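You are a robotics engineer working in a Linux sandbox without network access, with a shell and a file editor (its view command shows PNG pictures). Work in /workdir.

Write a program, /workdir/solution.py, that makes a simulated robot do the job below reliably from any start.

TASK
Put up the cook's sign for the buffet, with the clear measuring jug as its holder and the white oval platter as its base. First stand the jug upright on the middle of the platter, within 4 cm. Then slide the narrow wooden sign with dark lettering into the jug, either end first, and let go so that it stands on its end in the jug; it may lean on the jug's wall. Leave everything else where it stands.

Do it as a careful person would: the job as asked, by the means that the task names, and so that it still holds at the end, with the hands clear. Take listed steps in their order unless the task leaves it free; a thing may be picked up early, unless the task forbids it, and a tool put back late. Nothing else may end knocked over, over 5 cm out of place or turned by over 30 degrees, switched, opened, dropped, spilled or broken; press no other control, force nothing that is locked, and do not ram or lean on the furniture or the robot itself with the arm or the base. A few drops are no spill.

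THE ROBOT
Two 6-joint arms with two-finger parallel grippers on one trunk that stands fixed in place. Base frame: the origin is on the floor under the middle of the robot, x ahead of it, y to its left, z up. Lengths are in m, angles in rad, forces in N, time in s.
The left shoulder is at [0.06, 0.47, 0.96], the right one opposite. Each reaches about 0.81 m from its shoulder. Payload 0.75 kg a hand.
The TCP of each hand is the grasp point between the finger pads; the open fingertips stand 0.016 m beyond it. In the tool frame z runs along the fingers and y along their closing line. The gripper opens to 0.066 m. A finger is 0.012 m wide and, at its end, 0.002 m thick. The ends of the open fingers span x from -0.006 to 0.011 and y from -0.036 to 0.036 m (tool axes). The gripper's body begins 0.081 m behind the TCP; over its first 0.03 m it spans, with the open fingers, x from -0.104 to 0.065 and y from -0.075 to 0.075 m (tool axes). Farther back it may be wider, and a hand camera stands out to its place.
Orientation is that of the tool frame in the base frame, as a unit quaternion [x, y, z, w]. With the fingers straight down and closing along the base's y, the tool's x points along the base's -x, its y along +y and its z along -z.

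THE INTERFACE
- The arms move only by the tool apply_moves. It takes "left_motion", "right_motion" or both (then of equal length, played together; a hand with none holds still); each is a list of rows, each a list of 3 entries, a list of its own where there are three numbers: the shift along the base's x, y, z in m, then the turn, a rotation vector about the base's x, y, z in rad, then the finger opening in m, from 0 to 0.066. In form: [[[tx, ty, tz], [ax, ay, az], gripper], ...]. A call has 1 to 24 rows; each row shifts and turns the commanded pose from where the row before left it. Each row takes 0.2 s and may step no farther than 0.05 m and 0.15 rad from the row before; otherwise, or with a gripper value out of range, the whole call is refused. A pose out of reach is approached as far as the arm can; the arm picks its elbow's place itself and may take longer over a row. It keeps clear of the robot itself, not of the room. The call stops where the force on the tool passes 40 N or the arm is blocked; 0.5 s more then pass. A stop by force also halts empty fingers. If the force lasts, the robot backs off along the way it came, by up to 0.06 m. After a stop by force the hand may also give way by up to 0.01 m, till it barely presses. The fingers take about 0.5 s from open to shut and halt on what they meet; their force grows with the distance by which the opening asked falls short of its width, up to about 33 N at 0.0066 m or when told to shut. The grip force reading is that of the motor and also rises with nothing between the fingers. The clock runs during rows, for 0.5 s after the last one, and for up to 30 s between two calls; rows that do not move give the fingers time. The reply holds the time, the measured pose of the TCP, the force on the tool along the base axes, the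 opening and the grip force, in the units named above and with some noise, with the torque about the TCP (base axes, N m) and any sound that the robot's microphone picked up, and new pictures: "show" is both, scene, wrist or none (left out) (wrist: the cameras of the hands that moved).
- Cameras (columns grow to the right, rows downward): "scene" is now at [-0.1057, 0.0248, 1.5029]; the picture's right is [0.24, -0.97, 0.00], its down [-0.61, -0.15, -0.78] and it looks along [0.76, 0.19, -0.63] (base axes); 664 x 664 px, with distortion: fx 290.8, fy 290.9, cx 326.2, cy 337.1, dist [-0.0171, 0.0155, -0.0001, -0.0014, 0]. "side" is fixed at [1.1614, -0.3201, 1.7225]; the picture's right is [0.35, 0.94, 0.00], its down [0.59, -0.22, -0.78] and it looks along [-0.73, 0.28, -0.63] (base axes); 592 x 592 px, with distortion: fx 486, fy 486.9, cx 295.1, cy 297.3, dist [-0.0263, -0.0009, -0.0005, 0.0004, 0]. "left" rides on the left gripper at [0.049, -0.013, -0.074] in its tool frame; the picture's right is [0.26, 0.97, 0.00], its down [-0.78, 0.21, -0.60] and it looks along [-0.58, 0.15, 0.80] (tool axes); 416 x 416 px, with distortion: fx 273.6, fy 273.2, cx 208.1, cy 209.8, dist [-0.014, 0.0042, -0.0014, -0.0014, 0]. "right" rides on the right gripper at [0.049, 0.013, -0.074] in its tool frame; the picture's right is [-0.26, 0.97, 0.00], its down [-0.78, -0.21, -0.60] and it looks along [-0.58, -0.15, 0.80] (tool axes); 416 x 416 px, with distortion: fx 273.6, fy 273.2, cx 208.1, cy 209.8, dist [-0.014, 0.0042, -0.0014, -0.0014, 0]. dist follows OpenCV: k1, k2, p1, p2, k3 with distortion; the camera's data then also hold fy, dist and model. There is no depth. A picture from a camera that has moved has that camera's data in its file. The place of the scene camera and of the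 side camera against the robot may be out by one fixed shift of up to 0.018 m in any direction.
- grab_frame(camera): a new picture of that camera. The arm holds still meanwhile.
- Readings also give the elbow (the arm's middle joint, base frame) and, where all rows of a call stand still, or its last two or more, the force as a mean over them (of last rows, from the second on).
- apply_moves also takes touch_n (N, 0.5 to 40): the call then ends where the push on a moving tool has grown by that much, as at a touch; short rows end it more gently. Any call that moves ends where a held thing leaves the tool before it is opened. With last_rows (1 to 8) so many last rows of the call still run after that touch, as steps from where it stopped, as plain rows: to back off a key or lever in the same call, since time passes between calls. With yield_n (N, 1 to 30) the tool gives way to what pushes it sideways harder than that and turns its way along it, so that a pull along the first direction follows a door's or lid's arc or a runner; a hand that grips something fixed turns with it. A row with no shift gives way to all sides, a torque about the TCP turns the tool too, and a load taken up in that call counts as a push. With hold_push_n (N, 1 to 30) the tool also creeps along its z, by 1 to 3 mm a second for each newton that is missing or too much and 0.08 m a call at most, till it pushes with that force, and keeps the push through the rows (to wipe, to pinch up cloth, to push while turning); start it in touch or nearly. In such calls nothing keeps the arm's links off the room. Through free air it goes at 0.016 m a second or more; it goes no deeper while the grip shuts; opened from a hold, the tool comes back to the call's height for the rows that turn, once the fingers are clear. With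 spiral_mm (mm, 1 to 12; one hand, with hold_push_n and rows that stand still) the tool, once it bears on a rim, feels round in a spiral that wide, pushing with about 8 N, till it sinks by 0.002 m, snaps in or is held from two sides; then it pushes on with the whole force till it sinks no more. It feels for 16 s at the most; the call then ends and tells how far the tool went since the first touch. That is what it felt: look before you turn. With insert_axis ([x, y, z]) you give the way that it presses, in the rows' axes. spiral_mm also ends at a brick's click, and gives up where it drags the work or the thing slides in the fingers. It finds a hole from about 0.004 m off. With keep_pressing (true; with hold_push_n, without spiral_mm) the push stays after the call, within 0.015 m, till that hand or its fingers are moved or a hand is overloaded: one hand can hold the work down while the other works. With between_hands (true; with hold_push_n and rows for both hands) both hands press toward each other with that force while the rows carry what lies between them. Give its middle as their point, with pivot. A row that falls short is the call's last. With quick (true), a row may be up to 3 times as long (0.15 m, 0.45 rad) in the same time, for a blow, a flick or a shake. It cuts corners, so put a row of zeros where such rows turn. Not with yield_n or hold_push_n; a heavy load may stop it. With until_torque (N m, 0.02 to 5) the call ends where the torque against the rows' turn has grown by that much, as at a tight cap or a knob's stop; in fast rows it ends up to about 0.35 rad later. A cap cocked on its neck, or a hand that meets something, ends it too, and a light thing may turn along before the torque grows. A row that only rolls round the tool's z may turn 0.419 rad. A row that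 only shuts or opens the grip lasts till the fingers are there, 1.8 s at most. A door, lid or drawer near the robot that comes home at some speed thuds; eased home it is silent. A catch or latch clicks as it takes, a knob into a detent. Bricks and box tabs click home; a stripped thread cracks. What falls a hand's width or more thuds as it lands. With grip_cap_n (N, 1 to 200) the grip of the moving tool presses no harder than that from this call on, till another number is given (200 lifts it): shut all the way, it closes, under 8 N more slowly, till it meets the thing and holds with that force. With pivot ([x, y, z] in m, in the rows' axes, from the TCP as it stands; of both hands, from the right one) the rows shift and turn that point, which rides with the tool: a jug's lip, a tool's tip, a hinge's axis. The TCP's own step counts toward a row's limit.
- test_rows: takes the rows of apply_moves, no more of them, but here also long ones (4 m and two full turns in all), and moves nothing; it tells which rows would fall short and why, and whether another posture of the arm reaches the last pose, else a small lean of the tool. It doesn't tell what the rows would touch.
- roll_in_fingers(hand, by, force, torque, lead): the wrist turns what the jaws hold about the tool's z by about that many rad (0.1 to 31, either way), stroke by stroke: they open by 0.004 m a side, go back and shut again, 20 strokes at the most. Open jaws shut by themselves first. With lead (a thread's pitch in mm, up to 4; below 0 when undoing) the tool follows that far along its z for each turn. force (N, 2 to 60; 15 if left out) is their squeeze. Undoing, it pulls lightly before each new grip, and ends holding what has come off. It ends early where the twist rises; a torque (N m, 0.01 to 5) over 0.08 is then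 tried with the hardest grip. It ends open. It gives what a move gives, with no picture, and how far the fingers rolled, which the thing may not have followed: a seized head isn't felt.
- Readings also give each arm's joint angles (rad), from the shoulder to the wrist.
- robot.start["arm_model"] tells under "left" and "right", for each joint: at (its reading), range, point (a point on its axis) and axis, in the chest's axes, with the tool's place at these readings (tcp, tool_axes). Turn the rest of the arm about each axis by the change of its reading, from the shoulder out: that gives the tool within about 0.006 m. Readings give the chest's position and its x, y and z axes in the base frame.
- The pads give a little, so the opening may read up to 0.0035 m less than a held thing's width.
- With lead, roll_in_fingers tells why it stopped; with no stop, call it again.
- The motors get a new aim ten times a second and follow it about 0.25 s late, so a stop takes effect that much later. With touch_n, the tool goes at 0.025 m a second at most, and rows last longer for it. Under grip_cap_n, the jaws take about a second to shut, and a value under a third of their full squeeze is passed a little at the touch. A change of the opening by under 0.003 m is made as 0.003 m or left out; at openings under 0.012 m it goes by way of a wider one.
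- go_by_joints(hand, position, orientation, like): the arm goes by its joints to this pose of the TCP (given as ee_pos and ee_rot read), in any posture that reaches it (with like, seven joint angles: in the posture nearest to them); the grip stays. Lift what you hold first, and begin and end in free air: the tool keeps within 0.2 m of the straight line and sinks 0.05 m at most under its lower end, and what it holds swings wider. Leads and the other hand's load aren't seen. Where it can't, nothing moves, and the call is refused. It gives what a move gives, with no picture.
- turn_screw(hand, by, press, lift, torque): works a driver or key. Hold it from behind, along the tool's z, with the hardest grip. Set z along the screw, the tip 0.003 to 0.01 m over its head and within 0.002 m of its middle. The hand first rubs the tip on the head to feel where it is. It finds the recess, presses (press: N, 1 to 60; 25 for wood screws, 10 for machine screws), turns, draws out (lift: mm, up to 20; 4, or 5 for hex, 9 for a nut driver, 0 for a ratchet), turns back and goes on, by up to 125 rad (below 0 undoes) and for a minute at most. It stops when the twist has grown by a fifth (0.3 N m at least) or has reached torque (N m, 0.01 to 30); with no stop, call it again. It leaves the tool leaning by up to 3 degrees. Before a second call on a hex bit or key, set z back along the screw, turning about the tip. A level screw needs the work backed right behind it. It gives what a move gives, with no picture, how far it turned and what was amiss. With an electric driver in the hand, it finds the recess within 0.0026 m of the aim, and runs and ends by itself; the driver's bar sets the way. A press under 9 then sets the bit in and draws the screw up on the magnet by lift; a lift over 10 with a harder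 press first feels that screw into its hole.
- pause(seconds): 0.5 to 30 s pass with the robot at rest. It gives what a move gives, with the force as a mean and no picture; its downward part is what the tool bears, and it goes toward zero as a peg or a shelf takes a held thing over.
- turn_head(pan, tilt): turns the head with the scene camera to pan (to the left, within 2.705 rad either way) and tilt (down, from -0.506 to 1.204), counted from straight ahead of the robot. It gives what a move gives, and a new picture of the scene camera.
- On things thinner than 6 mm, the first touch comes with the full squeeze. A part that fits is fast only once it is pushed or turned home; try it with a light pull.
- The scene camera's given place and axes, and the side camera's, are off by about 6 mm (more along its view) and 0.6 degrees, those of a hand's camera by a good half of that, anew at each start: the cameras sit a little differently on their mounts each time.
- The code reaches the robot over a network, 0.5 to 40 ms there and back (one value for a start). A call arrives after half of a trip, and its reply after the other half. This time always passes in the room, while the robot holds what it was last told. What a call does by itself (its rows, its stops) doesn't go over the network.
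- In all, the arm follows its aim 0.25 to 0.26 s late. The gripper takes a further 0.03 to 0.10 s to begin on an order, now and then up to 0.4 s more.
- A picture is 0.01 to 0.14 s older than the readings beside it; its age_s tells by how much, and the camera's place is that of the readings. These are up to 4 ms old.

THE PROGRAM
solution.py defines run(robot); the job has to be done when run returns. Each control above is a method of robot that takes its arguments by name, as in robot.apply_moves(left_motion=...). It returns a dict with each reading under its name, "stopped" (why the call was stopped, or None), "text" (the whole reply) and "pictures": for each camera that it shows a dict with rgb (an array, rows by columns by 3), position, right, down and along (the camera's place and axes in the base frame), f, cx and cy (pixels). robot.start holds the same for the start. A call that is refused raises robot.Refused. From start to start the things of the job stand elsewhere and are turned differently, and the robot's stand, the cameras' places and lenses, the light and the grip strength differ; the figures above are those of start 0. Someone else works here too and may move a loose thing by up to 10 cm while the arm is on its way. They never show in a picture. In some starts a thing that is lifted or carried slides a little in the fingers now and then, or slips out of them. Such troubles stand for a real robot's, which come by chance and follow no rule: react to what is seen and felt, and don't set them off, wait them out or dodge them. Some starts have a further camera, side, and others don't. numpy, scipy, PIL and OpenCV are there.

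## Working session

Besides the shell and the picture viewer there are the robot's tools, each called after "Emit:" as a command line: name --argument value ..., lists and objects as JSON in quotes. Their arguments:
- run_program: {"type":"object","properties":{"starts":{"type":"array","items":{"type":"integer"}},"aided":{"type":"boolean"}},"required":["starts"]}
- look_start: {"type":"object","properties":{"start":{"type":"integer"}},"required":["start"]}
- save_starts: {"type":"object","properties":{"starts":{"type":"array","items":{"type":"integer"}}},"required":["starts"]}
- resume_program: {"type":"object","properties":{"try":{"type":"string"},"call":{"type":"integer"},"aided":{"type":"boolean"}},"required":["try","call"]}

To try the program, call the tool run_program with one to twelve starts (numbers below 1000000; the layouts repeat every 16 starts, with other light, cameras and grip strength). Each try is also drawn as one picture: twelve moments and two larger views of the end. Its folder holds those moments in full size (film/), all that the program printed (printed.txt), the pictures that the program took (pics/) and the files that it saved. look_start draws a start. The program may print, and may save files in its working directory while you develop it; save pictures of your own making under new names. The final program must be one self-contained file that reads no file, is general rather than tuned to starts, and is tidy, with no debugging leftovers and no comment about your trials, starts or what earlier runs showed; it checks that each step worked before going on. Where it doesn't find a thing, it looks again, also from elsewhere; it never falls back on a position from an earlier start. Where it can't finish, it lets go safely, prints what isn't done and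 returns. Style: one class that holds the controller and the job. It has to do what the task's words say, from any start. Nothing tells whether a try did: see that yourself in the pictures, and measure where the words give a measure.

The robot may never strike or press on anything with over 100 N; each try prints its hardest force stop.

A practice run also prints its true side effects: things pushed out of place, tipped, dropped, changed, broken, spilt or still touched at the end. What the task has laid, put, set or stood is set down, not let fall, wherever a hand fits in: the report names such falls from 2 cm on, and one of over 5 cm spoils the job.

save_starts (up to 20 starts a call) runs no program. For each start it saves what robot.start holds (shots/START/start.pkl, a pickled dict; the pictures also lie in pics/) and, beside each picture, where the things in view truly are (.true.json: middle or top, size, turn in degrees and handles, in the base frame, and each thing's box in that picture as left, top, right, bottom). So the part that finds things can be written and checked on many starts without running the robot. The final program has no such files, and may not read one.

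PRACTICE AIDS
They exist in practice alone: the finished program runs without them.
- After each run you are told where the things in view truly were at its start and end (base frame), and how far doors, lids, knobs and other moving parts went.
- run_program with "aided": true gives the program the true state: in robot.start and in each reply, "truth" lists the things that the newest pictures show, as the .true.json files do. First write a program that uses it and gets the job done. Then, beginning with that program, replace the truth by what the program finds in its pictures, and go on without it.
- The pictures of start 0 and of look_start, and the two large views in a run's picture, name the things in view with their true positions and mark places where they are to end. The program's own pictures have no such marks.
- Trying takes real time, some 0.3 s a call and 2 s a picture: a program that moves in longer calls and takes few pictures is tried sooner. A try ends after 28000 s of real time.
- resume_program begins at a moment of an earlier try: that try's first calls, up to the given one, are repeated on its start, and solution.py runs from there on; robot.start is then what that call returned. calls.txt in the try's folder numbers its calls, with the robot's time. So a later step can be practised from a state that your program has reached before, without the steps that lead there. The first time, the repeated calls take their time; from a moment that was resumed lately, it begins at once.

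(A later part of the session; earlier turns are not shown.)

```bash
cd /workdir/dev && cat -n p4_job.py | sed -n 1,260p
```

```text
     1	    # ---------------------------------------------------------------- looking
     2	
     3	    def lookout(self, hand, target, aside, least_tilt):
     4	        """Joint angles with which the hand's camera sees the target from above, clear of the fingers; or None."""
     5	        offset, axes = self.arms[hand].camera
     6	
     7	        def pose(tilt):
     8	            R = leaning(self.bearing(hand, target) + self.roll_side(hand) * aside, tilt)
     9	            return target - R @ (axes @ (0, -0.072, 0.24) + offset), R
    10	
    11	        cost, tilt = min((self.strain(hand, [pose(tilt)]) + 6 * tilt, tilt) for tilt in np.arange(least_tilt, 1.16, 0.05))
    12	        return self.joints(hand, *pose(tilt)) if cost < np.inf else None
    13	
    14	    def search(self, find):
    15	        """What find makes of the scene picture, else of a new one, else of hand pictures from along the counter."""
    16	        found = find([self.scene]) or find([self.scene_view()])
    17	        for hand, y in (("left", 0.3), ("left", 0.05), ("left", 0.55), ("right", -0.1), ("right", -0.4)):
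    18	            angles = None if found else self.lookout(hand, np.array([0.5, y, COUNTER + 0.16]), 0.25, 0.6)
    19	            if angles is not None:
    20	                self.park(self.other(hand))
    21	                self.travel(hand, angles)
    22	                found = find([self.hand_view(hand)])
    23	        return found
    24	
    25	    def survey_jug(self, hand, near):
    26	        """Look down on this place until the pictures agree on the jug and its handle. Returns it and them."""
    27	        views, jug = [], None
    28	        for aside, least_tilt in ((0.25, 0.5), (0.6, 0.5), (0.95, 0.5), (0.4, 1.0), (-0.3, 0.5), (-0.7, 0.5)):
    29	            angles = self.lookout(hand, near + 0.125 * UP, aside, least_tilt)
    30	            if angles is None:
    31	                continue
    32	            self.travel(hand, angles)
    33	            view = self.hand_view(hand)
    34	            if view.ties is not None:
    35	                views.append(view)
    36	            if view.ties is None or len(views) < 2:
    37	                continue
    38	            finds = [self.find_jug(v, [o for o in views if o is not v] + [self.map], near) for v in views]
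    39	            same = [f for f in finds if f.score > 0.2 and apart(f.at, finds[-1].at) < 0.008]
    40	            if len(same) >= 2:
    41	                turns = np.mean([f.turns for f in same], axis=0)
    42	                jug = Thing(at=np.mean([f.at for f in same], axis=0), yaw=YAWS[turns.argmax()])
    43	                near = jug.at
    44	                if turns.max() > turns[np.cos(YAWS - jug.yaw) < 0.94].max() + 0.4:
    45	                    break
    46	            elif finds[-1].score > 0.25:
    47	                near, jug = finds[-1].at, None
    48	            elif len(views) >= 4 and jug is None:
    49	                break
    50	        return jug, views
    51	
    52	    def locate_jug(self):
    53	        """Survey the places where the jug is expected, and then those where the scene picture hints at it."""
    54	        for near in self.expected + self.guess_jugs(self.scene):
    55	            left, right = (apart(near, self.arms[hand].shoulder) for hand in ("left", "right"))
    56	            hand = "left" if left < max(right, 0.66) else "right"
    57	            self.park(self.other(hand))
    58	            jug, views = self.survey_jug(hand, self.resting(near))
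    59	            if jug:
    60	                self.expected = [jug.at]
    61	                return jug, views
    62	        self.expected = []
    63	        raise RuntimeError("no upright jug was found")
    64	
    65	    def check_jug_stayed(self):
    66	        """Make sure that the jug's outline has not gone from the scene camera's picture."""
    67	        now = self.scene_view()
    68	        if self.find_jug(self.scene, [now], self.jug.at, 0.004, faint=0.02).score > 0.26:
    69	            self.expected = [self.find_jug(now, [self.scene], self.jug.at, faint=0.02).at]
    70	            raise RuntimeError("the jug is no longer where it was")
    71	
    72	    def look(self):
    73	        """Find the platter, the jug and the sign afresh."""
    74	        self.scene = self.scene_view()
    75	        self.platter = self.search(self.find_platter)
    76	        if self.platter is None:
    77	            raise RuntimeError("the platter was not found")
    78	        self.sign = self.find_sign([self.scene]) or self.sign
    79	        self.jug, views = self.locate_jug()
    80	        self.platter = self.find_platter([self.scene] + views) or self.platter
    81	        self.sign = self.find_standing_sign([self.scene] + views)
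    82	        self.sign_stands = self.sign is not None
    83	        self.sign = self.sign or self.search(self.find_sign)
    84	        self.sign_home = self.sign_home or self.sign
    85	
    86	    # ---------------------------------------------------------------- the jug
    87	
    88	    @staticmethod
    89	    def pinch(foot, direction, side, tilt):
    90	        """The pose that pinches the jug's wall on that side, with the fingers leaning along the rim."""
    91	        out, ahead = heading(direction + side * np.pi / 2), heading(direction)
    92	        p = foot + (JUG_RIM - 0.004) * out + (0.006 + 0.013 * tilt) * ahead + (JUG_HEIGHT - 0.06 + 0.048 * tilt) * UP
    93	        return p, leaning(direction, tilt)
    94	
    95	    def way_to_rim(self, foot, direction, side, tilt):
    96	        """Poses to start from, to pause at with the fingertips just over the rim, and to pinch in."""
    97	        (p, R), ahead = self.pinch(foot, direction, side, tilt), heading(direction)
    98	        above = p + (0.09 - 0.052 * tilt) * UP - 0.027 * ahead
    99	        return [(above + 0.03 * UP - 0.04 * ahead, R), (above, R), (p, R)]
   100	
   101	    def plan_landing(self, hand, goal, side, tilt):
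   102	        """(strain, direction) of the best way to hold the jug when it is set down at goal."""
   103	        def strain(direction):
   104	            p, R = self.pinch(goal, direction, side, tilt)
   105	            return self.strain(hand, [(p + 0.02 * UP, R)] + self.way_to_rim(goal, direction, side, tilt)[1:])
   106	
   107	        directions = self.bearing(hand, goal) + side * np.array([0.4, 0.55, 0.25, 0.7, 0.85])
   108	        return min(((strain(direction), direction) for direction in directions), key=lambda choice: choice[0])
   109	
   110	    def plan_jug_move(self, hand, goal):
   111	        """The steepest easy grip on the rim, clear of handle and spout, that takes the jug to goal; or None."""
   112	        jug, plans = self.jug, []
   113	        for side, tilt in product((1, -1), np.radians([27, 31, 35, 40, 45, 50, 56, 62])):
   114	            landing, last = self.plan_landing(hand, goal, side, tilt)
   115	            for aside in np.arange(0.2, 1.35, 0.1):
   116	                direction = self.bearing(hand, jug.at) + side * aside
   117	                askew = np.arcsin(abs(np.sin(direction - jug.yaw)))
   118	                if askew > 1.15 or landing == np.inf:
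   119	                    continue
   120	                way = self.way_to_rim(jug.at, direction, side, tilt)
   121	                cost = max(landing, self.strain(hand, way + [(way[-1][0] + 0.02 * UP, way[-1][1])]))
   122	                cost += 4 * tilt ** 2 + 6 * max(0, askew - 0.3) ** 2 + 0.05 * (side != self.roll_side(hand))
   123	                if cost < np.inf and min(self.hand_gap(way[-1], gape, ["wall"]) for gape in (OPEN, 0.03, 0.005)) > 0.003:
   124	                    plans.append(Thing(cost=cost, action=self.move_jug, hand=hand, goal=goal, direction=direction,
   125	                                       side=side, tilt=tilt, last_yaw=jug.yaw + last - direction))
   126	        return cheapest(plans)
   127	
   128	    def plan_jug_pull(self, hand, goal):
   129	        """A grip on the handle, which reaches farther than one on the rim, to drag the jug toward goal; or None."""
   130	        bar = self.jug.at + HANDLE_LINE[-1, 0] * heading(self.jug.yaw) + 0.1 * UP
   131	        shifts = np.linspace(0, 0.1, 6)[:, None] * heading(azimuth(goal - self.jug.at))
   132	        plans = []
   133	        for aside, tilt in product(np.linspace(-0.6, 0.6, 9), np.radians([55, 65, 75])):
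   134	            R = leaning(self.bearing(hand, bar) + aside + np.pi, -tilt)
   135	            way, pull = [(bar - back * R[:, 2], R) for back in (0.09, 0.05, 0.025, 0)], [(bar + shift, R) for shift in shifts]
   136	            cost = 3.4 + self.strain(hand, way + pull)
   137	            if cost < np.inf:
   138	                room = min([self.hand_gap(pose, AJAR, ["handle"]) for pose in way]
   139	                           + [self.hand_gap(pose, AJAR, ["handle", "wall", "spout"]) - 0.005 for pose in pull])
   140	                if room > 0 and self.relief(self.jug.at + shifts, JUG_FOOT)[1:].max() < 0.001:
   141	                    plans.append(Thing(cost=cost + 30 * max(0, 0.012 - room), action=self.pull_jug, hand=hand, way=way, pull=pull))
   142	        return cheapest(plans)
   143	
   144	    def relay_spot(self, hand):
   145	        """A free spot of the counter where this hand can put the jug and the left hand can easily get it."""
   146	        step = 0.01
   147	        points = grid(*AREA, step)
   148	        tone = self.flatten(self.map, self.map.tone, points, step, -9.0)
   149	        stone = morph((tone.min(axis=2) > -0.45) & (np.ptp(tone, axis=2) < 0.3), cv2.MORPH_CLOSE, 3)
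   150	        room = cv2.distanceTransform(np.pad(stone.astype(np.uint8), 1), cv2.DIST_L2, 5)[1:-1, 1:-1] * step
   151	        from_platter = apart(points, self.platter.at) * (1 - 1 / np.maximum(self.platter_radius(points), 1e-3))
   152	        cost = np.maximum(apart(points, self.arms["left"].shoulder), 0.57) + 0.1 * apart(points, self.jug.at)
   153	        cost += 1.5 * np.maximum(0, apart(points, self.arms[hand].shoulder) - 0.6)
   154	        cost += 10 * np.maximum(0, 0.08 - room) + 10 * np.maximum(0, 0.07 - from_platter)
   155	        if self.sign:
   156	            from_sign = apart(points[:, :, None], self.sign_points(self.sign.at, self.sign.R)).min(axis=2)
   157	            cost += 5 * np.maximum(0, 0.085 - from_sign) + 0.5 * np.maximum(0, JUG_HANDLE + 0.015 - from_sign)
   158	        return peaks(-cost, points, 1, 0)[0][1]
   159	
   160	    def platter_goal(self):
   161	        """The middle of the platter, or a little short of it where the arm is at full stretch."""
   162	        at = self.platter.at
   163	        short = np.clip(apart(at, self.arms["left"].shoulder) - 0.63, 0, 0.015)
   164	        return at - short * heading(self.bearing("left", at))
   165	
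   166	    def jug_offset(self):
   167	        """How far from the platter's middle the jug stands: by its axis, or by its middle with the handle if more."""
   168	        middle = self.jug.at + (JUG_HANDLE - JUG_SPOUT) / 2 * heading(self.jug.yaw)
   169	        return max(apart(self.jug.at, self.platter.at), apart(middle, self.platter.at))
   170	
   171	    def choose_jug_move(self):
   172	        """Straight to the platter if a firm grip does it, else first over bare counter to where the left hand gets one."""
   173	        direct, relays = self.plan_jug_move("left", self.platter_goal()), []
   174	        if direct and (direct.cost < 2.0 or self.platter_radius(self.jug.at) < 1):
   175	            return direct
   176	        for hand in self.arms:
   177	            spot, shoulder = self.relay_spot(hand), self.arms["left"].shoulder
   178	            if apart(spot, shoulder) < apart(self.jug.at, shoulder) - 0.025:
   179	                relays.append(self.plan_jug_pull(hand, spot))
   180	                if direct is None or self.relief(self.jug_route(hand, self.jug.at, spot), JUG_FOOT).max() < 0.001:
   181	                    relays.append(self.plan_jug_move(hand, spot))
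   182	        plan = cheapest(relays) or direct
   183	        if plan is None:
   184	            raise RuntimeError("neither hand can move the jug")
   185	        return plan
   186	
   187	    def take_jug(self, plan):
   188	        hand, grip = plan.hand, (plan.direction, plan.side, plan.tilt)
   189	        self.park(self.other(hand))
   190	        self.travel(hand, self.joints(hand, *self.way_to_rim(self.jug.at, *grip)[0]))
   191	        self.hand_view(hand)
   192	        _, above, pinch = self.way_to_rim(self.jug.at, *grip)
   193	        self.reach(hand, [above], 0.015, 0.004)
   194	        self.check_jug_stayed()
   195	        self.reach(hand, [pinch], 0.012)
   196	        width = self.set_fingers(hand, 0.0)
   197	        if not 0.0015 < width < 0.025:
   198	            raise RuntimeError("the fingers did not get the jug's rim")
   199	        self.arms[hand].load = Thing(name="jug", width=width, least_opening=0.001, trail=[pinch], at=self.jug.at,
   200	                                     direction=plan.direction, handle=self.jug.yaw - plan.direction)
   201	
   202	    def sag(self, hand):
   203	        """How far the load has slid down. The fingers narrow to their tips, so they close as a round wall slides."""
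   204	        return np.clip(9 * (self.arms[hand].load.width - self.now[hand + "_opening"]), 0, 0.04)
   205	
   206	    def relief(self, spots, radius):
   207	        """How high the platter or the sign stands over the counter within radius of each spot."""
   208	        step = 0.005
   209	        points = grid(*AREA, step)
   210	        heights = np.interp(self.platter_radius(points), (0.6, 0.97, 1.0, 1.01), (PLATTER_WELL, PLATTER_RIM, PLATTER_RIM, 0))
   211	        if self.sign:
   212	            corners = self.sign_points(self.sign.at, self.sign.R) - points[0, 0]
   213	            top = max(corners[:, 2].max(), 2 * SIGN_HALF[2])        # from afar, edge and face look alike
   214	            cv2.fillConvexPoly(heights, cv2.convexHull(np.int32(corners[:, 1::-1] / step + 0.5)), top)
   215	        disc = cv2.getStructuringElement(cv2.MORPH_ELLIPSE, (2 * round(radius / step) + 1,) * 2)
   216	        cells = (spots - points[0, 0]) / step
   217	        return lookup(cv2.dilate(heights, disc), cells[..., 1], cells[..., 0]).reshape(spots.shape[:-1])
   218	
   219	    def jug_route(self, hand, first, last):
   220	        """Spots on the curve from first to last that crosses the fewest bumps, in reach and off the counter's edge."""
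   221	        shoulder, share = self.arms[hand].shoulder, np.linspace(0, 1, 40)[:, None]
   222	        bends = grid_around((first + last) / 2, 0.6 * apart(first, last), 0.06 * apart(first, last)).reshape(-1, 1, 3)
   223	        curves = (1 - share) ** 2 * first + 2 * share * (1 - share) * bends + share ** 2 * last
   224	        bumps = self.relief(curves, JUG_FOOT + 0.025)
   225	        too_far = np.maximum(0, apart(curves, shoulder) + bumps - max(apart(first, shoulder), apart(last, shoulder), 0.6))
   226	        too_near = np.maximum(0, min(first[0], last[0]) - curves[..., 0])
   227	        toll = 0.01 + bumps + too_far + too_near
   228	        steps = apart(np.diff(curves, axis=1, prepend=curves[:, :1]), 0)
   229	        best = (toll * steps).sum(axis=1).argmin()
   230	        gone = steps[best].cumsum()
   231	        marks = np.linspace(0, gone[-1], int(gone[-1] / 0.018) + 2)
   232	        return np.column_stack([np.interp(marks, gone, column) for column in curves[best].T])
   233	
   234	    def carry_jug(self, plan, goal):
   235	        """Take the held jug a stretch toward goal: low over all the bare counter ahead, else a little way over the bumps."""
   236	        hand, load = plan.hand, self.arms[plan.hand].load
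   237	        strain, last = self.plan_landing(hand, goal, plan.side, plan.tilt)
   238	        if strain == np.inf:
   239	            raise RuntimeError("the jug's place is out of reach")
   240	        spots = self.jug_route(hand, load.at, goal)
   241	        bearings = self.bearing(hand, spots)
   242	        directions = bearings + np.linspace(load.direction - bearings[0], last - bearings[-1], len(spots))
   243	        under_foot = self.relief(spots, JUG_FOOT + 0.02)
   244	        under_handle = self.relief(spots + HANDLE_LINE[-1, 0] * heading(directions + load.handle), 0.03)
   245	        heights = np.maximum(under_foot, under_handle - HANDLE_END)
   246	        bare = np.cumprod(under_foot < 0.001).sum()
   247	        if bare > 2:
   248	            count, heights = bare, heights + np.interp(plan.tilt, np.radians([35, 50]), (0.016, 0.008))
   249	        else:
   250	            count, heights = min(len(spots), 7), np.maximum.accumulate(heights[::-1])[::-1] + 0.026
   251	        spots[:, 2] = COUNTER + heights
   252	        for leg in np.split(np.arange(count), [1] if bare > 2 else range(1, count, 2)):
   253	            if 0 < bare <= 2 and leg[0] <= 1 and self.sag(hand) > 0.012:
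   254	                raise RuntimeError("the jug has slid in the fingers")
   255	            poses = [self.pinch(spots[i] + self.sag(hand) * UP, directions[i], plan.side, plan.tilt) for i in leg]
   256	            self.glide(hand, poses, 0.025 if leg[0] else 0.008)
   257	        load.at, load.direction = self.resting(spots[count - 1]), directions[count - 1]
   258	        if under_foot[count - 1] < PLATTER_WELL + 0.005:
   259	            load.trail, self.expected = [self.pinch(load.at, load.direction, plan.side, plan.tilt)], [load.at]
   260	
```

```bash
cd /workdir/dev && cat -n p4_job.py | sed -n 261,600p
```

```text
   261	    def watch_platter(self, hand):
   262	        """Follow the platter if it has moved, unless the jug may have pushed it."""
   263	        seen = self.find_platter([self.scene_view(), self.hand_view(hand)])
   264	        if seen and apart(seen.at, self.platter.at) > 0.02:
   265	            self.platter = seen
   266	            if self.platter_radius(self.arms[hand].load.at) > 1:
   267	                raise RuntimeError("the platter has moved")
   268	
   269	    def pull_jug(self, plan):
   270	        hand, (p, R) = plan.hand, plan.pull[-1]
   271	        self.park(self.other(hand))
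   272	        self.travel(hand, self.joints(hand, *plan.way[0]))
   273	        self.arms[hand].opening = AJAR
   274	        self.reach(hand, plan.way[1:2], 0.015, 0.004)
   275	        self.check_jug_stayed()
   276	        self.reach(hand, plan.way[2:], 0.012)
   277	        if not 0.004 < self.set_fingers(hand, 0.0) < 0.03:
   278	            raise RuntimeError("the fingers did not get the jug's handle")
   279	        self.jug.at = self.jug.at + p - plan.pull[0][0]
   280	        self.expected = [self.jug.at]
   281	        self.glide(hand, plan.pull[1:], 0.012)
   282	        self.set_fingers(hand, AJAR)
   283	        self.glide(hand, [(p - 0.07 * R[:, 2], R)], 0.015)
   284	
   285	    def move_jug(self, plan):
   286	        self.take_jug(plan)
   287	        hand, load, relay = plan.hand, self.arms[plan.hand].load, self.platter_radius(plan.goal) > 1
   288	        for _ in range(10):
   289	            goal = plan.goal if relay else self.platter_goal() - (JUG_HANDLE - JUG_SPOUT) / 4 * heading(plan.last_yaw)
   290	            if apart(load.at, goal) < 0.005:
   291	                break
   292	            self.carry_jug(plan, goal)
   293	            self.watch_platter(hand)
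   294	        else:
   295	            raise RuntimeError("the jug does not get to its place")
   296	        self.jug, self.expected = Thing(at=goal, yaw=load.direction + load.handle), [goal]
   297	        way = self.way_to_rim(goal, load.direction, plan.side, plan.tilt)
   298	        self.glide(hand, [(way[-1][0] + (0.016 + self.sag(hand)) * UP, way[-1][1])], 0.008)
   299	        self.put_down(hand)
   300	        self.glide(hand, way[1::-1], 0.015)
   301	
   302	    # ---------------------------------------------------------------- the sign
   303	
   304	    @staticmethod
   305	    def sign_grip(sign, plan):
   306	        """The pose, and the width between the fingers, for taking the sign from above as planned."""
   307	        along = sign.R[:, 0] * -plan.end
   308	        upright = 1 + np.abs(sign.R[2, 1:]).argmax()
   309	        top = sign.R[:, upright] * np.sign(sign.R[2, upright])
   310	        frame = np.column_stack([-along, np.cross(along, top), top])
   311	        p = sign.at - plan.station * along + max(0.004, 0.021 - SIGN_HALF[upright]) * top
   312	        return (p, frame @ leaning(0.0, -plan.tilt)), 2 * SIGN_HALF[3 - upright]
   313	
   314	    def way_to_sign(self, sign, plan):
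   315	        """Three poses that lead to the grip, and the grip."""
   316	        (p, R), _ = self.sign_grip(sign, plan)
   317	        stations = (0.1, 0.04), (0.06, 0.015), (0.02, 0.025), (0, 0)
   318	        return [(p - back * R[:, 2] + up * UP, R) for back, up in stations]
   319	
   320	    def plan_sign_grip(self, sign, by_end):
   321	        """The easiest grip with room around the fingers, by an end as the jug needs it or anywhere; or None."""
   322	        tilts = np.radians([25, 35, 45] if by_end else [-40, -20, 0, 20, 40])
   323	        stations = SIGN_END * (np.ones(1) if by_end else np.linspace(-1.1, 1.1, 7))
   324	        plans = []
   325	        for end, tilt, station, first in product((1, -1), tilts, stations, (0, 1, 2)):
   326	            plan = Thing(by_end=by_end, end=end, tilt=tilt, station=station, first=first)
   327	            way, width = self.way_to_sign(sign, plan)[first:], self.sign_grip(sign, plan)[1]
   328	            way.append((way[-1][0] + 0.04 * UP, way[-1][1]))
   329	            cost = self.strain("left", way) + 2 * abs(tilt - tilts.mean()) + 5 * abs(station) + 0.7 * first
   330	            for opening in np.arange(OPEN, width + 0.012, -0.007) if cost < np.inf else ():
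   331	                fingers, body = map(np.vstack, zip(*(self.hand_points(*pose, opening) for pose in way)))
   332	                room = min(self.gap(fingers, ["sign", "counter"]), self.gap(body))
   333	                if room > 0:
   334	                    tight = 60 * max(0, 0.012 - min(room, (opening - width) / 2))
   335	                    plans.append(Thing(cost=cost + tight, opening=opening, **vars(plan)))
   336	        return cheapest(plans)
   337	
   338	    def watch_sign(self, views):
   339	        """Add a picture of the left hand to these views, and place the sign by what they all show."""
   340	        views.append(self.hand_view("left"))
   341	        seen = self.find_sign(views)
   342	        if seen is None or apart(seen.at, self.sign.at) > 0.03:
   343	            raise RuntimeError("the sign is no longer where it was")
   344	        if seen.R[:, 0] @ self.sign.R[:, 0] < 0:
   345	            seen.R = seen.R * (-1, -1, 1)
   346	        self.sign = seen
   347	
   348	    def take_sign(self):
   349	        """Grip the sign by an end, or failing that anywhere. True if it is by an end."""
   350	        hand, views = "left", [self.scene]
   351	        self.park("right")
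   352	        angles = self.lookout(hand, self.sign.at + 0.05 * UP, 0.25, 0.5)
   353	        if angles is not None:
   354	            self.travel(hand, angles)
   355	            self.watch_sign(views)
   356	        plan = self.plan_sign_grip(self.sign, by_end=True) or self.plan_sign_grip(self.sign, by_end=False)
   357	        if plan is None:
   358	            raise RuntimeError("the sign lies where the hand can't take it")
   359	        self.travel(hand, self.joints(hand, *self.way_to_sign(self.sign, plan)[plan.first]))
   360	        self.arms[hand].opening = plan.opening
   361	        for stage in range(max(1, plan.first), 3):
   362	            self.reach(hand, [self.way_to_sign(self.sign, plan)[stage]], 0.015, 0.004)
   363	            self.watch_sign(views)
   364	        grip, width = self.sign_grip(self.sign, plan)
   365	        self.reach(hand, [grip], 0.01)
   366	        held = self.set_fingers(hand, 0.0)
   367	        if abs(held - width + 0.001) > 0.005:
   368	            raise RuntimeError("the fingers did not get the sign")
   369	        p, R = self.pose(hand)
   370	        self.arms[hand].load = Thing(name="sign", width=held, least_opening=width - 0.008, trail=[grip],
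   371	                                     at=R.T @ (self.sign.at - p) * (1, 0, 1),
   372	                                     R=grip[1].T @ self.sign.R * (-plan.end, -plan.end, 1))
   373	        self.sign = None
   374	        return plan.by_end
   375	
   376	    def held_sign(self, pose):
   377	        load = self.arms["left"].load
   378	        return pose[0] + pose[1] @ load.at, pose[1] @ load.R
   379	
   380	    def held_gap(self, pose):
   381	        """The least room around the left hand at this pose and the sign in it."""
   382	        return min(self.hand_gap(pose, 2 * SIGN_HALF[2]), self.gap(self.sign_points(*self.held_sign(pose))))
   383	
   384	    def levelled(self, pose, height):
   385	        """The pose, raised or lowered until the held sign's lowest corner is that high over the counter."""
   386	        return pose[0] + (COUNTER + height - self.sign_points(*self.held_sign(pose))[:, 2].min()) * UP, pose[1]
   387	
   388	    def lift_sign(self):
   389	        """Bring the sign away from the counter's edge, then up over the platter's rim. True unless it has slid."""
   390	        load = self.arms["left"].load
   391	        p, R = load.trail[0][0] + 0.014 * UP, load.trail[0][1]
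   392	        at, axes = self.held_sign((p, R))
   393	        inward, shift = heading(azimuth(self.platter.at - at)), 0.0
   394	        while shift < 0.08 and self.platter_radius(at) > 1 and self.strain("left", [(p + shift * inward, R)]) < 1:
   395	            points = np.vstack(self.hand_points(p, R, 0.03) + (self.sign_points(at, axes),))
   396	            if self.gap(points + (shift + 0.01) * inward, ["counter"]) < 0.008:
   397	                break
   398	            shift += 0.01
   399	        low = p + shift * inward, R
   400	        self.glide("left", [(p, R), low, self.levelled(low, CARRY_HEIGHT)], 0.012)
   401	        load.trail = load.trail[-1:]
   402	        pinched = load.at @ load.R
   403	        self.check_held_sign()
   404	        return np.linalg.norm(load.at @ load.R - pinched) < 0.012
   405	
   406	    def swing_sign(self, plans):
   407	        """Swing the held sign, as low as may be, to the pose of the easiest of these plans. Returns that plan."""
   408	        start, choices = self.pose("left"), []
   409	        for plan, height in product(plans, (CARRY_HEIGHT, 0.1, JUG_HEIGHT + 0.035)):
   410	            if plan.cost < np.inf:
   411	                ends = [self.joints("left", *self.levelled(pose, height)) for pose in (start, plan.pose)]
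   412	                choices.append((plan.cost + 0.3 * np.abs(ends[1] - ends[0]).max() + 8 * height, plan, height, ends))
   413	        wanted = min(0.015, self.held_gap(start) - 0.003)
   414	        for _, plan, height, ends in sorted(choices, key=lambda choice: choice[0]):
   415	            swing = [self.levelled(pose, height) for pose in [start] + self.sweep("left", *ends)]
   416	            last = [(p, plan.pose[1]) for p in np.linspace(swing[-1][0], plan.pose[0], 5)]
   417	            if all(self.held_gap(pose) > wanted for pose in swing + last) and self.strain("left", last) < np.inf:
   418	                self.glide("left", swing)
   419	                self.glide("left", [plan.pose])
   420	                return plan
   421	        raise RuntimeError("there is no free way for the sign")
   422	
   423	    def hanging_tilt(self):
   424	        """How far the left hand has to lean for the sign in it to hang straight down."""
   425	        along = self.arms["left"].load.R[:, 0]
   426	        return np.arctan2(-along[0], along[2])
   427	
   428	    def lay_sign_back(self):
   429	        """Bring the held sign level and just over the counter, about where it lay at first, for a new grip."""
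   430	        plans, home = [], self.sign_home
   431	        for askew, aside in product((0, -0.3, 0.3, -0.6, 0.6), (0, -0.03, 0.03)):
   432	            laid = Thing(at=home.at + (0, aside, 0), R=turn(askew * UP) @ home.R)
   433	            cost = abs(askew) + 10 * abs(aside) + 3 * (self.plan_sign_grip(laid, by_end=True) is None)
   434	            for end in (1, -1):
   435	                R = leaning(azimuth(end * laid.R[:, 0]), self.hanging_tilt() - np.pi / 2)
   436	                pose = self.levelled((laid.at - R @ self.arms["left"].load.at, R), 0.018)
   437	                plans.append(Thing(pose=pose, cost=cost + self.strain("left", [pose])))
   438	        self.swing_sign(plans)
   439	
   440	    def way_into_jug(self, plan):
   441	        """Tool poses that bring the sign's foot beside the jug's rim, over its mouth, half way in and near its floor."""
   442	        load = self.arms["left"].load
   443	        foot = load.at + SIGN_HALF[0] * load.R[:, 0]
   444	        stations = ((plan.beside, JUG_HEIGHT + 0.025, plan.lean), (0, JUG_HEIGHT + 0.025, plan.lean),
   445	                    (0, 0.085, plan.lean / 2), (0, JUG_FLOOR + 0.018, 0))
   446	        poses = []
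   447	        for offset, height, slant in stations:
   448	            R = leaning(plan.direction, self.hanging_tilt() + slant)
   449	            poses.append((self.jug.at + offset + height * UP - R @ foot, R))
   450	        return poses
   451	
   452	    def insert_sign(self):
   453	        """Bring the held sign upright into the jug, with its foot just over the jug's floor."""
   454	        plans, bearing = [], self.bearing("left", self.jug.at)
   455	        for aside, lean, corner in product((-0.55, -0.35, 0.25, 0.4, 0.55, 0.7), np.arange(0, 0.5, 0.12), (0, -0.5, 0.5)):
   456	            plan = Thing(direction=bearing + aside, lean=lean, beside=-0.12 * heading(bearing + corner))
   457	            way = self.way_into_jug(plan)
   458	            plans.append(Thing(pose=way[0], cost=self.strain("left", way) + lean + 0.2 * abs(corner), **vars(plan)))
   459	        plan = self.swing_sign(plans)
   460	        self.check_held_sign()
   461	        self.reach("left", self.way_into_jug(plan)[:2], 0.02, 0.005)
   462	        self.check_held_sign()
   463	        self.check_jug_stayed()
   464	        self.reach("left", self.way_into_jug(plan)[1:], 0.012, 0.005)
   465	
   466	    def check_held_sign(self):
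   467	        """Measure how the sign sits in the fingers now."""
   468	        load, (p, R) = self.arms["left"].load, self.pose("left")
   469	        closing = np.abs(load.R[1]) > 0.7
   470	        leeway = np.append(np.where(closing, 0.002, 0.02), np.where(closing, 0.3, 0.01))
   471	        seen = self.fit_sign([self.scene_view(), self.hand_view("left")], *self.held_sign((p, R)), leeway)
   472	        if seen.score > 0.5:
   473	            load.at, load.R = R.T @ (seen.at - p), R.T @ seen.R
   474	        return seen
   475	
   476	    def move_sign(self):
   477	        """Stand the sign in the jug; but lay it back for another grip if it isn't held well for that."""
   478	        if self.sign is None:
   479	            raise RuntimeError("the sign was not found")
   480	        by_end = self.take_sign()
   481	        if self.lift_sign() and by_end:
   482	            self.insert_sign()
   483	        else:
   484	            self.lay_sign_back()
   485	        at, axes = self.held_sign(self.pose("left"))
   486	        self.put_down("left")
   487	        self.sign = Thing(at=at, R=axes)
   488	        p, R = self.pose("left")
   489	        self.glide("left", [(p - 0.07 * R[:, 2], R)], 0.012)
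   490	
```

```bash
cd /workdir/dev && cat -n p3_arm.py
```

```text
     1	    # ---------------------------------------------------------------- arms
     2	
     3	    def model_arm(self, hand):
     4	        start = self.robot.start
     5	        model, picture = start["arm_model"][hand], start["pictures"][hand]
     6	        points, at = np.array(model["point"]) + start["chest position"], model["at"]
     7	        upper, fore = points[3] - points[1], points[5] - points[3]
     8	        rise, forward = np.arctan2(upper[2], upper[0]), np.arctan2(fore[2], fore[0])
     9	        p, R = self.read_pose(hand)
    10	        axes = Rotation.from_matrix(np.column_stack([picture["right"], picture["down"], picture["along"]])).as_matrix()
    11	        return Thing(shoulder=points[1], upper=np.linalg.norm(upper), fore=np.linalg.norm(fore),
    12	                     palm=np.linalg.norm(np.array(model["tcp"]) - model["point"][5]),
    13	                     rise=rise + at[1], straight=at[3] - rise + forward, sense=np.sign(model["axis"][0][2]),
    14	                     limits=np.delete(model["range"], 2, axis=0), camera=(R.T @ (picture["position"] - p), R.T @ axes),
    15	                     offsets=np.zeros(6), shift=np.zeros(3), mount=np.zeros(6), views=[],
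    16	                     home=np.delete(at, 2), aim=np.delete(at, 2), opening=OPEN, load=None)
    17	
    18	    @staticmethod
    19	    def inverse(arm, p, R):
    20	        """The six joint angles for a tool pose, with the elbow up and the wrist bent down."""
    21	        wrist = p - arm.palm * R[:, 2] - arm.shoulder
    22	        span = np.linalg.norm(wrist)
    23	        cosine = np.clip((span ** 2 - arm.upper ** 2 - arm.fore ** 2) / (2 * arm.upper * arm.fore), -1, 1)
    24	        bend, yaw = np.arccos(cosine), azimuth(wrist)
    25	        rise = np.arcsin(wrist[2] / span) + np.arctan2(arm.fore * np.sin(bend), arm.upper + arm.fore * cosine)
    26	        local = Rotation.from_euler("ZY", [yaw, bend - rise]).as_matrix().T @ R[:, ::-1] * (1, 1, -1)
    27	        twist, roll = np.arctan2(local[1, 0], -local[2, 0]), np.arctan2(local[0, 1], local[0, 2])
    28	        return np.array([arm.sense * yaw, arm.rise - rise, arm.straight + bend,
    29	                         arm.sense * twist, np.arccos(np.clip(local[0, 0], -1, 1)), arm.sense * roll])
    30	
    31	    @staticmethod
    32	    def forward(arm, q):
    33	        upper = Rotation.from_euler("ZY", [arm.sense * q[0], q[1] - arm.rise]).as_matrix()
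    34	        fore = upper @ turn([0, q[2] - arm.straight, 0])
    35	        tool = fore @ Rotation.from_euler("XYX", q[3:] * (arm.sense, 1, arm.sense)).as_matrix()
    36	        p = arm.shoulder + arm.upper * upper[:, 0] + arm.fore * fore[:, 0] + arm.palm * tool[:, 0]
    37	        return p, (tool * (1, 1, -1))[:, ::-1]
    38	
    39	    def read_pose(self, hand):
    40	        return np.array(self.now[hand + "_ee_pos"]), Rotation.from_quat(self.now[hand + "_ee_rot"]).as_matrix()
    41	
    42	    def angles(self, hand):
    43	        return self.inverse(self.arms[hand], *self.read_pose(hand))
    44	
    45	    def joints(self, hand, p, R):
    46	        """What the joints read when the tool truly is at this pose."""
    47	        arm = self.arms[hand]
    48	        return self.inverse(arm, p - arm.shift, R) - arm.offsets
    49	
    50	    def tool_at(self, hand, q):
    51	        """Where the tool truly is when the joints read q."""
    52	        arm = self.arms[hand]
    53	        p, R = self.forward(arm, q + arm.offsets)
    54	        return p + arm.shift, R
    55	
    56	    def pose(self, hand):
    57	        return self.tool_at(hand, self.angles(hand))
    58	
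    59	    def bearing(self, hand, point):
    60	        return azimuth(point - self.arms[hand].shoulder)
    61	
    62	    def strain(self, hand, poses):
    63	        """How awkward the worst of these successive poses is; infinite if the arm can't go through them."""
    64	        arm, worst, before = self.arms[hand], 0.0, None
    65	        for pose in poses:
    66	            q = self.joints(hand, *pose)
    67	            room = np.minimum(q - arm.limits[:, 0], arm.limits[:, 1] - q).min()
    68	            bend = q[2] + min(arm.offsets[2], 0) - arm.straight
    69	            if room < 0.12 or bend < 0.4 or q[4] < 0.25 or (before is not None and np.abs(q - before).max() > 1.8):
    70	                return np.inf
    71	            worst = max(worst, 3 * max(0, 0.75 - bend) + 2 * max(0, 0.55 - q[4]) + 3 * max(0, 0.4 - room))
    72	            before = q
    73	        return worst
    74	
    75	    @staticmethod
    76	    def hand_points(p, R, opening):
    77	        """Points on the fingers, and points on the rest of the hand."""
    78	        fingers = [(x * (0.009 + 0.29 * back), y * (opening / 2 + thick * (0.01 + 0.45 * back)), -back)
    79	                   for back in np.linspace(-0.016, 0.064, 6) for y in (-1, 1) for x, thick in ((-1, 0), (1, 0), (0, 1))]
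    80	        body = list(product((-0.025, 0.025), (-0.075, -0.04, 0, 0.04, 0.075), (-0.081,)))
    81	        body += product((0.04, 0.065), (-0.022, 0.022), (-0.065, -0.09))
    82	        body += product((-0.06, -0.104), (-0.022, 0.022), (-0.09, -0.135))
    83	        body += product((-0.035, 0.035), (-0.035, 0.035), (-0.14, -0.21))
    84	        return p + np.array(fingers) @ R.T, p + np.array(body) @ R.T
    85	
    86	    @staticmethod
    87	    def sign_points(at, axes):
    88	        return at + (np.array(list(product(np.linspace(-1, 1, 7), (-1, 1), (-1, 1)))) * SIGN_HALF) @ axes.T
    89	
    90	    def gap(self, points, ignore=()):
    91	        """The least room between these points and the counter, the platter, the jug and the sign."""
    92	        def box(at, axes, half):
    93	            beyond = np.abs((points - at) @ axes) - half
    94	            return np.linalg.norm(np.maximum(beyond, 0), axis=1) + np.minimum(beyond.max(axis=1), 0)
    95	
    96	        gaps = {"counter": points[:, 2] - COUNTER}
    97	        if self.platter:
    98	            radius = np.maximum(self.platter_radius(points), 1e-3)
    99	            height = np.interp(radius, (0.6, 0.97), (PLATTER_WELL, PLATTER_RIM))
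   100	            gaps["platter"] = np.maximum(apart(points, self.platter.at) * (1 - 1 / radius), gaps["counter"] - height)
   101	        if self.jug:
   102	            foot, axes = self.jug.at, turn(self.jug.yaw * UP)
   103	            z = points[:, 2] - foot[2]
   104	            gaps["wall"] = np.maximum(apart(points, foot) - JUG_FOOT - JUG_TAPER * np.minimum(z, JUG_HEIGHT), z - JUG_HEIGHT)
   105	            gaps["handle"] = box(foot + axes @ (0.08, 0, 0.087), axes, (JUG_HANDLE - 0.08, HANDLE_HALF[0], 0.056))
   106	            gaps["spout"] = box(foot + axes @ (-0.06, 0, JUG_HEIGHT - 0.015), axes, (JUG_SPOUT - 0.06, 0.016, 0.015))
   107	        if self.sign:
   108	            gaps["sign"] = box(self.sign.at, self.sign.R, SIGN_HALF)
   109	        return min(gap.min() for name, gap in gaps.items() if name not in ignore)
   110	
   111	    def hand_gap(self, pose, opening=OPEN, ignore=()):
   112	        return self.gap(np.vstack(self.hand_points(*pose, opening)), ignore)
   113	
   114	    def check(self, hand, reply):
   115	        """Take in the reply to a move, and make sure that nothing stopped the hand or fell out of it."""
   116	        arm, self.now = self.arms[hand], reply
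   117	        if arm.load and reply[hand + "_opening"] < arm.load.least_opening:
   118	            name, arm.load = arm.load.name, None
   119	            if name == "jug":
   120	                self.expected = [self.pose(hand)[0]]
   121	            raise RuntimeError(f"the {name} slipped out of the {hand} hand")
   122	        if reply["stopped"]:
   123	            raise RuntimeError(reply["stopped"])
   124	
   125	    def command(self, hand, rows, **options):
   126	        for first in range(0, len(rows), 24):
   127	            motion = [[shift.tolist(), spin.tolist(), float(self.arms[hand].opening)] for shift, spin in rows[first:first + 24]]
   128	            self.check(hand, self.robot.apply_moves(**{hand + "_motion": motion}, **options))
   129	
   130	    def aim_at(self, hand, before, q):
   131	        """The pose to command so that the joints, for all their friction, go from before to q."""
   132	        arm, step = self.arms[hand], q - before
   133	        wanted, lag = np.where(step > 0, LAG_RISING, LAG_FALLING), arm.aim - before
   134	        wanted[1] *= apart(self.forward(arm, q)[0], arm.shoulder)
   135	        arm.aim = q + lag + np.clip(wanted - lag, np.minimum(6 * step, 0), np.maximum(6 * step, 0))
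   136	        return self.forward(arm, arm.aim)
   137	
   138	    def glide(self, hand, poses, pace=0.02):
   139	        """Go through the poses on straight lines, pace metres a row."""
   140	        arm, q, (p, R), rows = self.arms[hand], self.angles(hand), self.pose(hand), []
   141	        path = []
   142	        for next_p, next_R in poses:
   143	            spin = turn_vector(next_R @ R.T)
   144	            count = int(max(np.linalg.norm(next_p - p) / pace, np.linalg.norm(spin) / 0.09)) + 1
   145	            path += [(p + share * (next_p - p), turn(share * spin) @ R) for share in np.linspace(0, 1, count + 1)[1:]]
   146	            p, R = next_p, next_R
   147	        if arm.load:
   148	            arm.load.trail += path
   149	        aimed = self.forward(arm, arm.aim)
   150	        for pose in path:
   151	            before, q, last = q, self.joints(hand, *pose), aimed
   152	            aimed = self.aim_at(hand, before, q)
   153	            shift, spin = aimed[0] - last[0], turn_vector(aimed[1] @ last[1].T)
   154	            count = int(max(np.linalg.norm(shift) / 0.045, np.linalg.norm(spin) / 0.14)) + 1
   155	            rows += [(shift / count, spin / count)] * count
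   156	        self.command(hand, rows)
   157	        if np.linalg.norm(self.pose(hand)[0] - p) > 0.03:
   158	            raise RuntimeError(f"the {hand} arm fell short")
   159	
   160	    def reach(self, hand, poses, pace, within=0.003):
   161	        """Glide through the poses, and make up for what is still missing at the last one."""
   162	        for _ in range(4):
   163	            self.glide(hand, poses, pace)
   164	            poses, (p, R) = poses[-1:], self.pose(hand)
   165	            if np.linalg.norm(poses[0][0] - p) < within and np.linalg.norm(turn_vector(poses[0][1] @ R.T)) < 0.025:
   166	                return
   167	
   168	    def set_fingers(self, hand, opening):
   169	        self.arms[hand].opening = opening
   170	        self.command(hand, [STILL] * 4)
   171	        return self.now[hand + "_opening"]
   172	
   173	    def set_down(self, hand):
   174	        """Lower the hand until what it holds bears on something."""
   175	        arm = self.arms[hand]
   176	        for _ in range(4):
   177	            before, height = self.angles(hand), self.pose(hand)[0][2]
   178	            self.command(hand, [STILL] * 10, hold_push_n=3, insert_axis=[0, 0, -1])
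   179	            arm.aim = arm.aim + self.angles(hand) - before
   180	            if height - self.pose(hand)[0][2] < 0.022:
   181	                return
   182	
   183	    def sweep(self, hand, first, last):
   184	        """Poses on the way from one set of joint angles to another."""
   185	        count = int(np.abs(last - first).max() / 0.08) + 2
   186	        return [self.tool_at(hand, q) for q in np.linspace(first, last, count)[1:]]
   187	
   188	    def travel(self, hand, last):
   189	        """Take the empty hand to these joint angles, over the things if they are in the way."""
   190	        first, lift = self.angles(hand), np.array([0, -0.35, 0, 0, 0, 0])
   191	        routes = ([first, last], [first, last + lift, last], [first, first + lift, last],
   192	                  [first, first + lift, last + lift, last])
   193	        wanted = min([0.04] + [self.hand_gap(self.tool_at(hand, q)) - 0.002 for q in (first, last)])
   194	
   195	        def room(route):
   196	            return min([wanted] + [self.hand_gap(pose) for leg in zip(route, route[1:]) for pose in self.sweep(hand, *leg)])
   197	
   198	        route = max(routes, key=room)
   199	        for a, b in zip(route, route[1:]):
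   200	            for q in np.linspace(a, b, int(np.abs(b - a).max() / 1.6) + 2)[1:]:
   201	                p, R = self.aim_at(hand, self.angles(hand), q)
   202	                self.check(hand, self.robot.go_by_joints(
   203	                    hand=hand, position=p.tolist(), orientation=Rotation.from_matrix(R).as_quat().tolist(),
   204	                    like=np.insert(q, 2, 0).tolist()))
   205	
   206	    @staticmethod
   207	    def other(hand):
   208	        return "right" if hand == "left" else "left"
   209	
   210	    def parked(self, hand):
   211	        return np.abs(self.angles(hand) - self.arms[hand].home).max() < 0.15
   212	
   213	    def park(self, hand):
   214	        if not self.parked(hand):
   215	            self.travel(hand, self.arms[hand].home)
   216	
   217	    def roll_side(self, hand):
   218	        """To which side of its arm a hand with the camera on top can point without rolling all the way round."""
   219	        roll = self.angles(hand)[5]
   220	        return self.arms[hand].sense * (np.sign(roll) if abs(roll) > 0.3 else -1)
   221	
```

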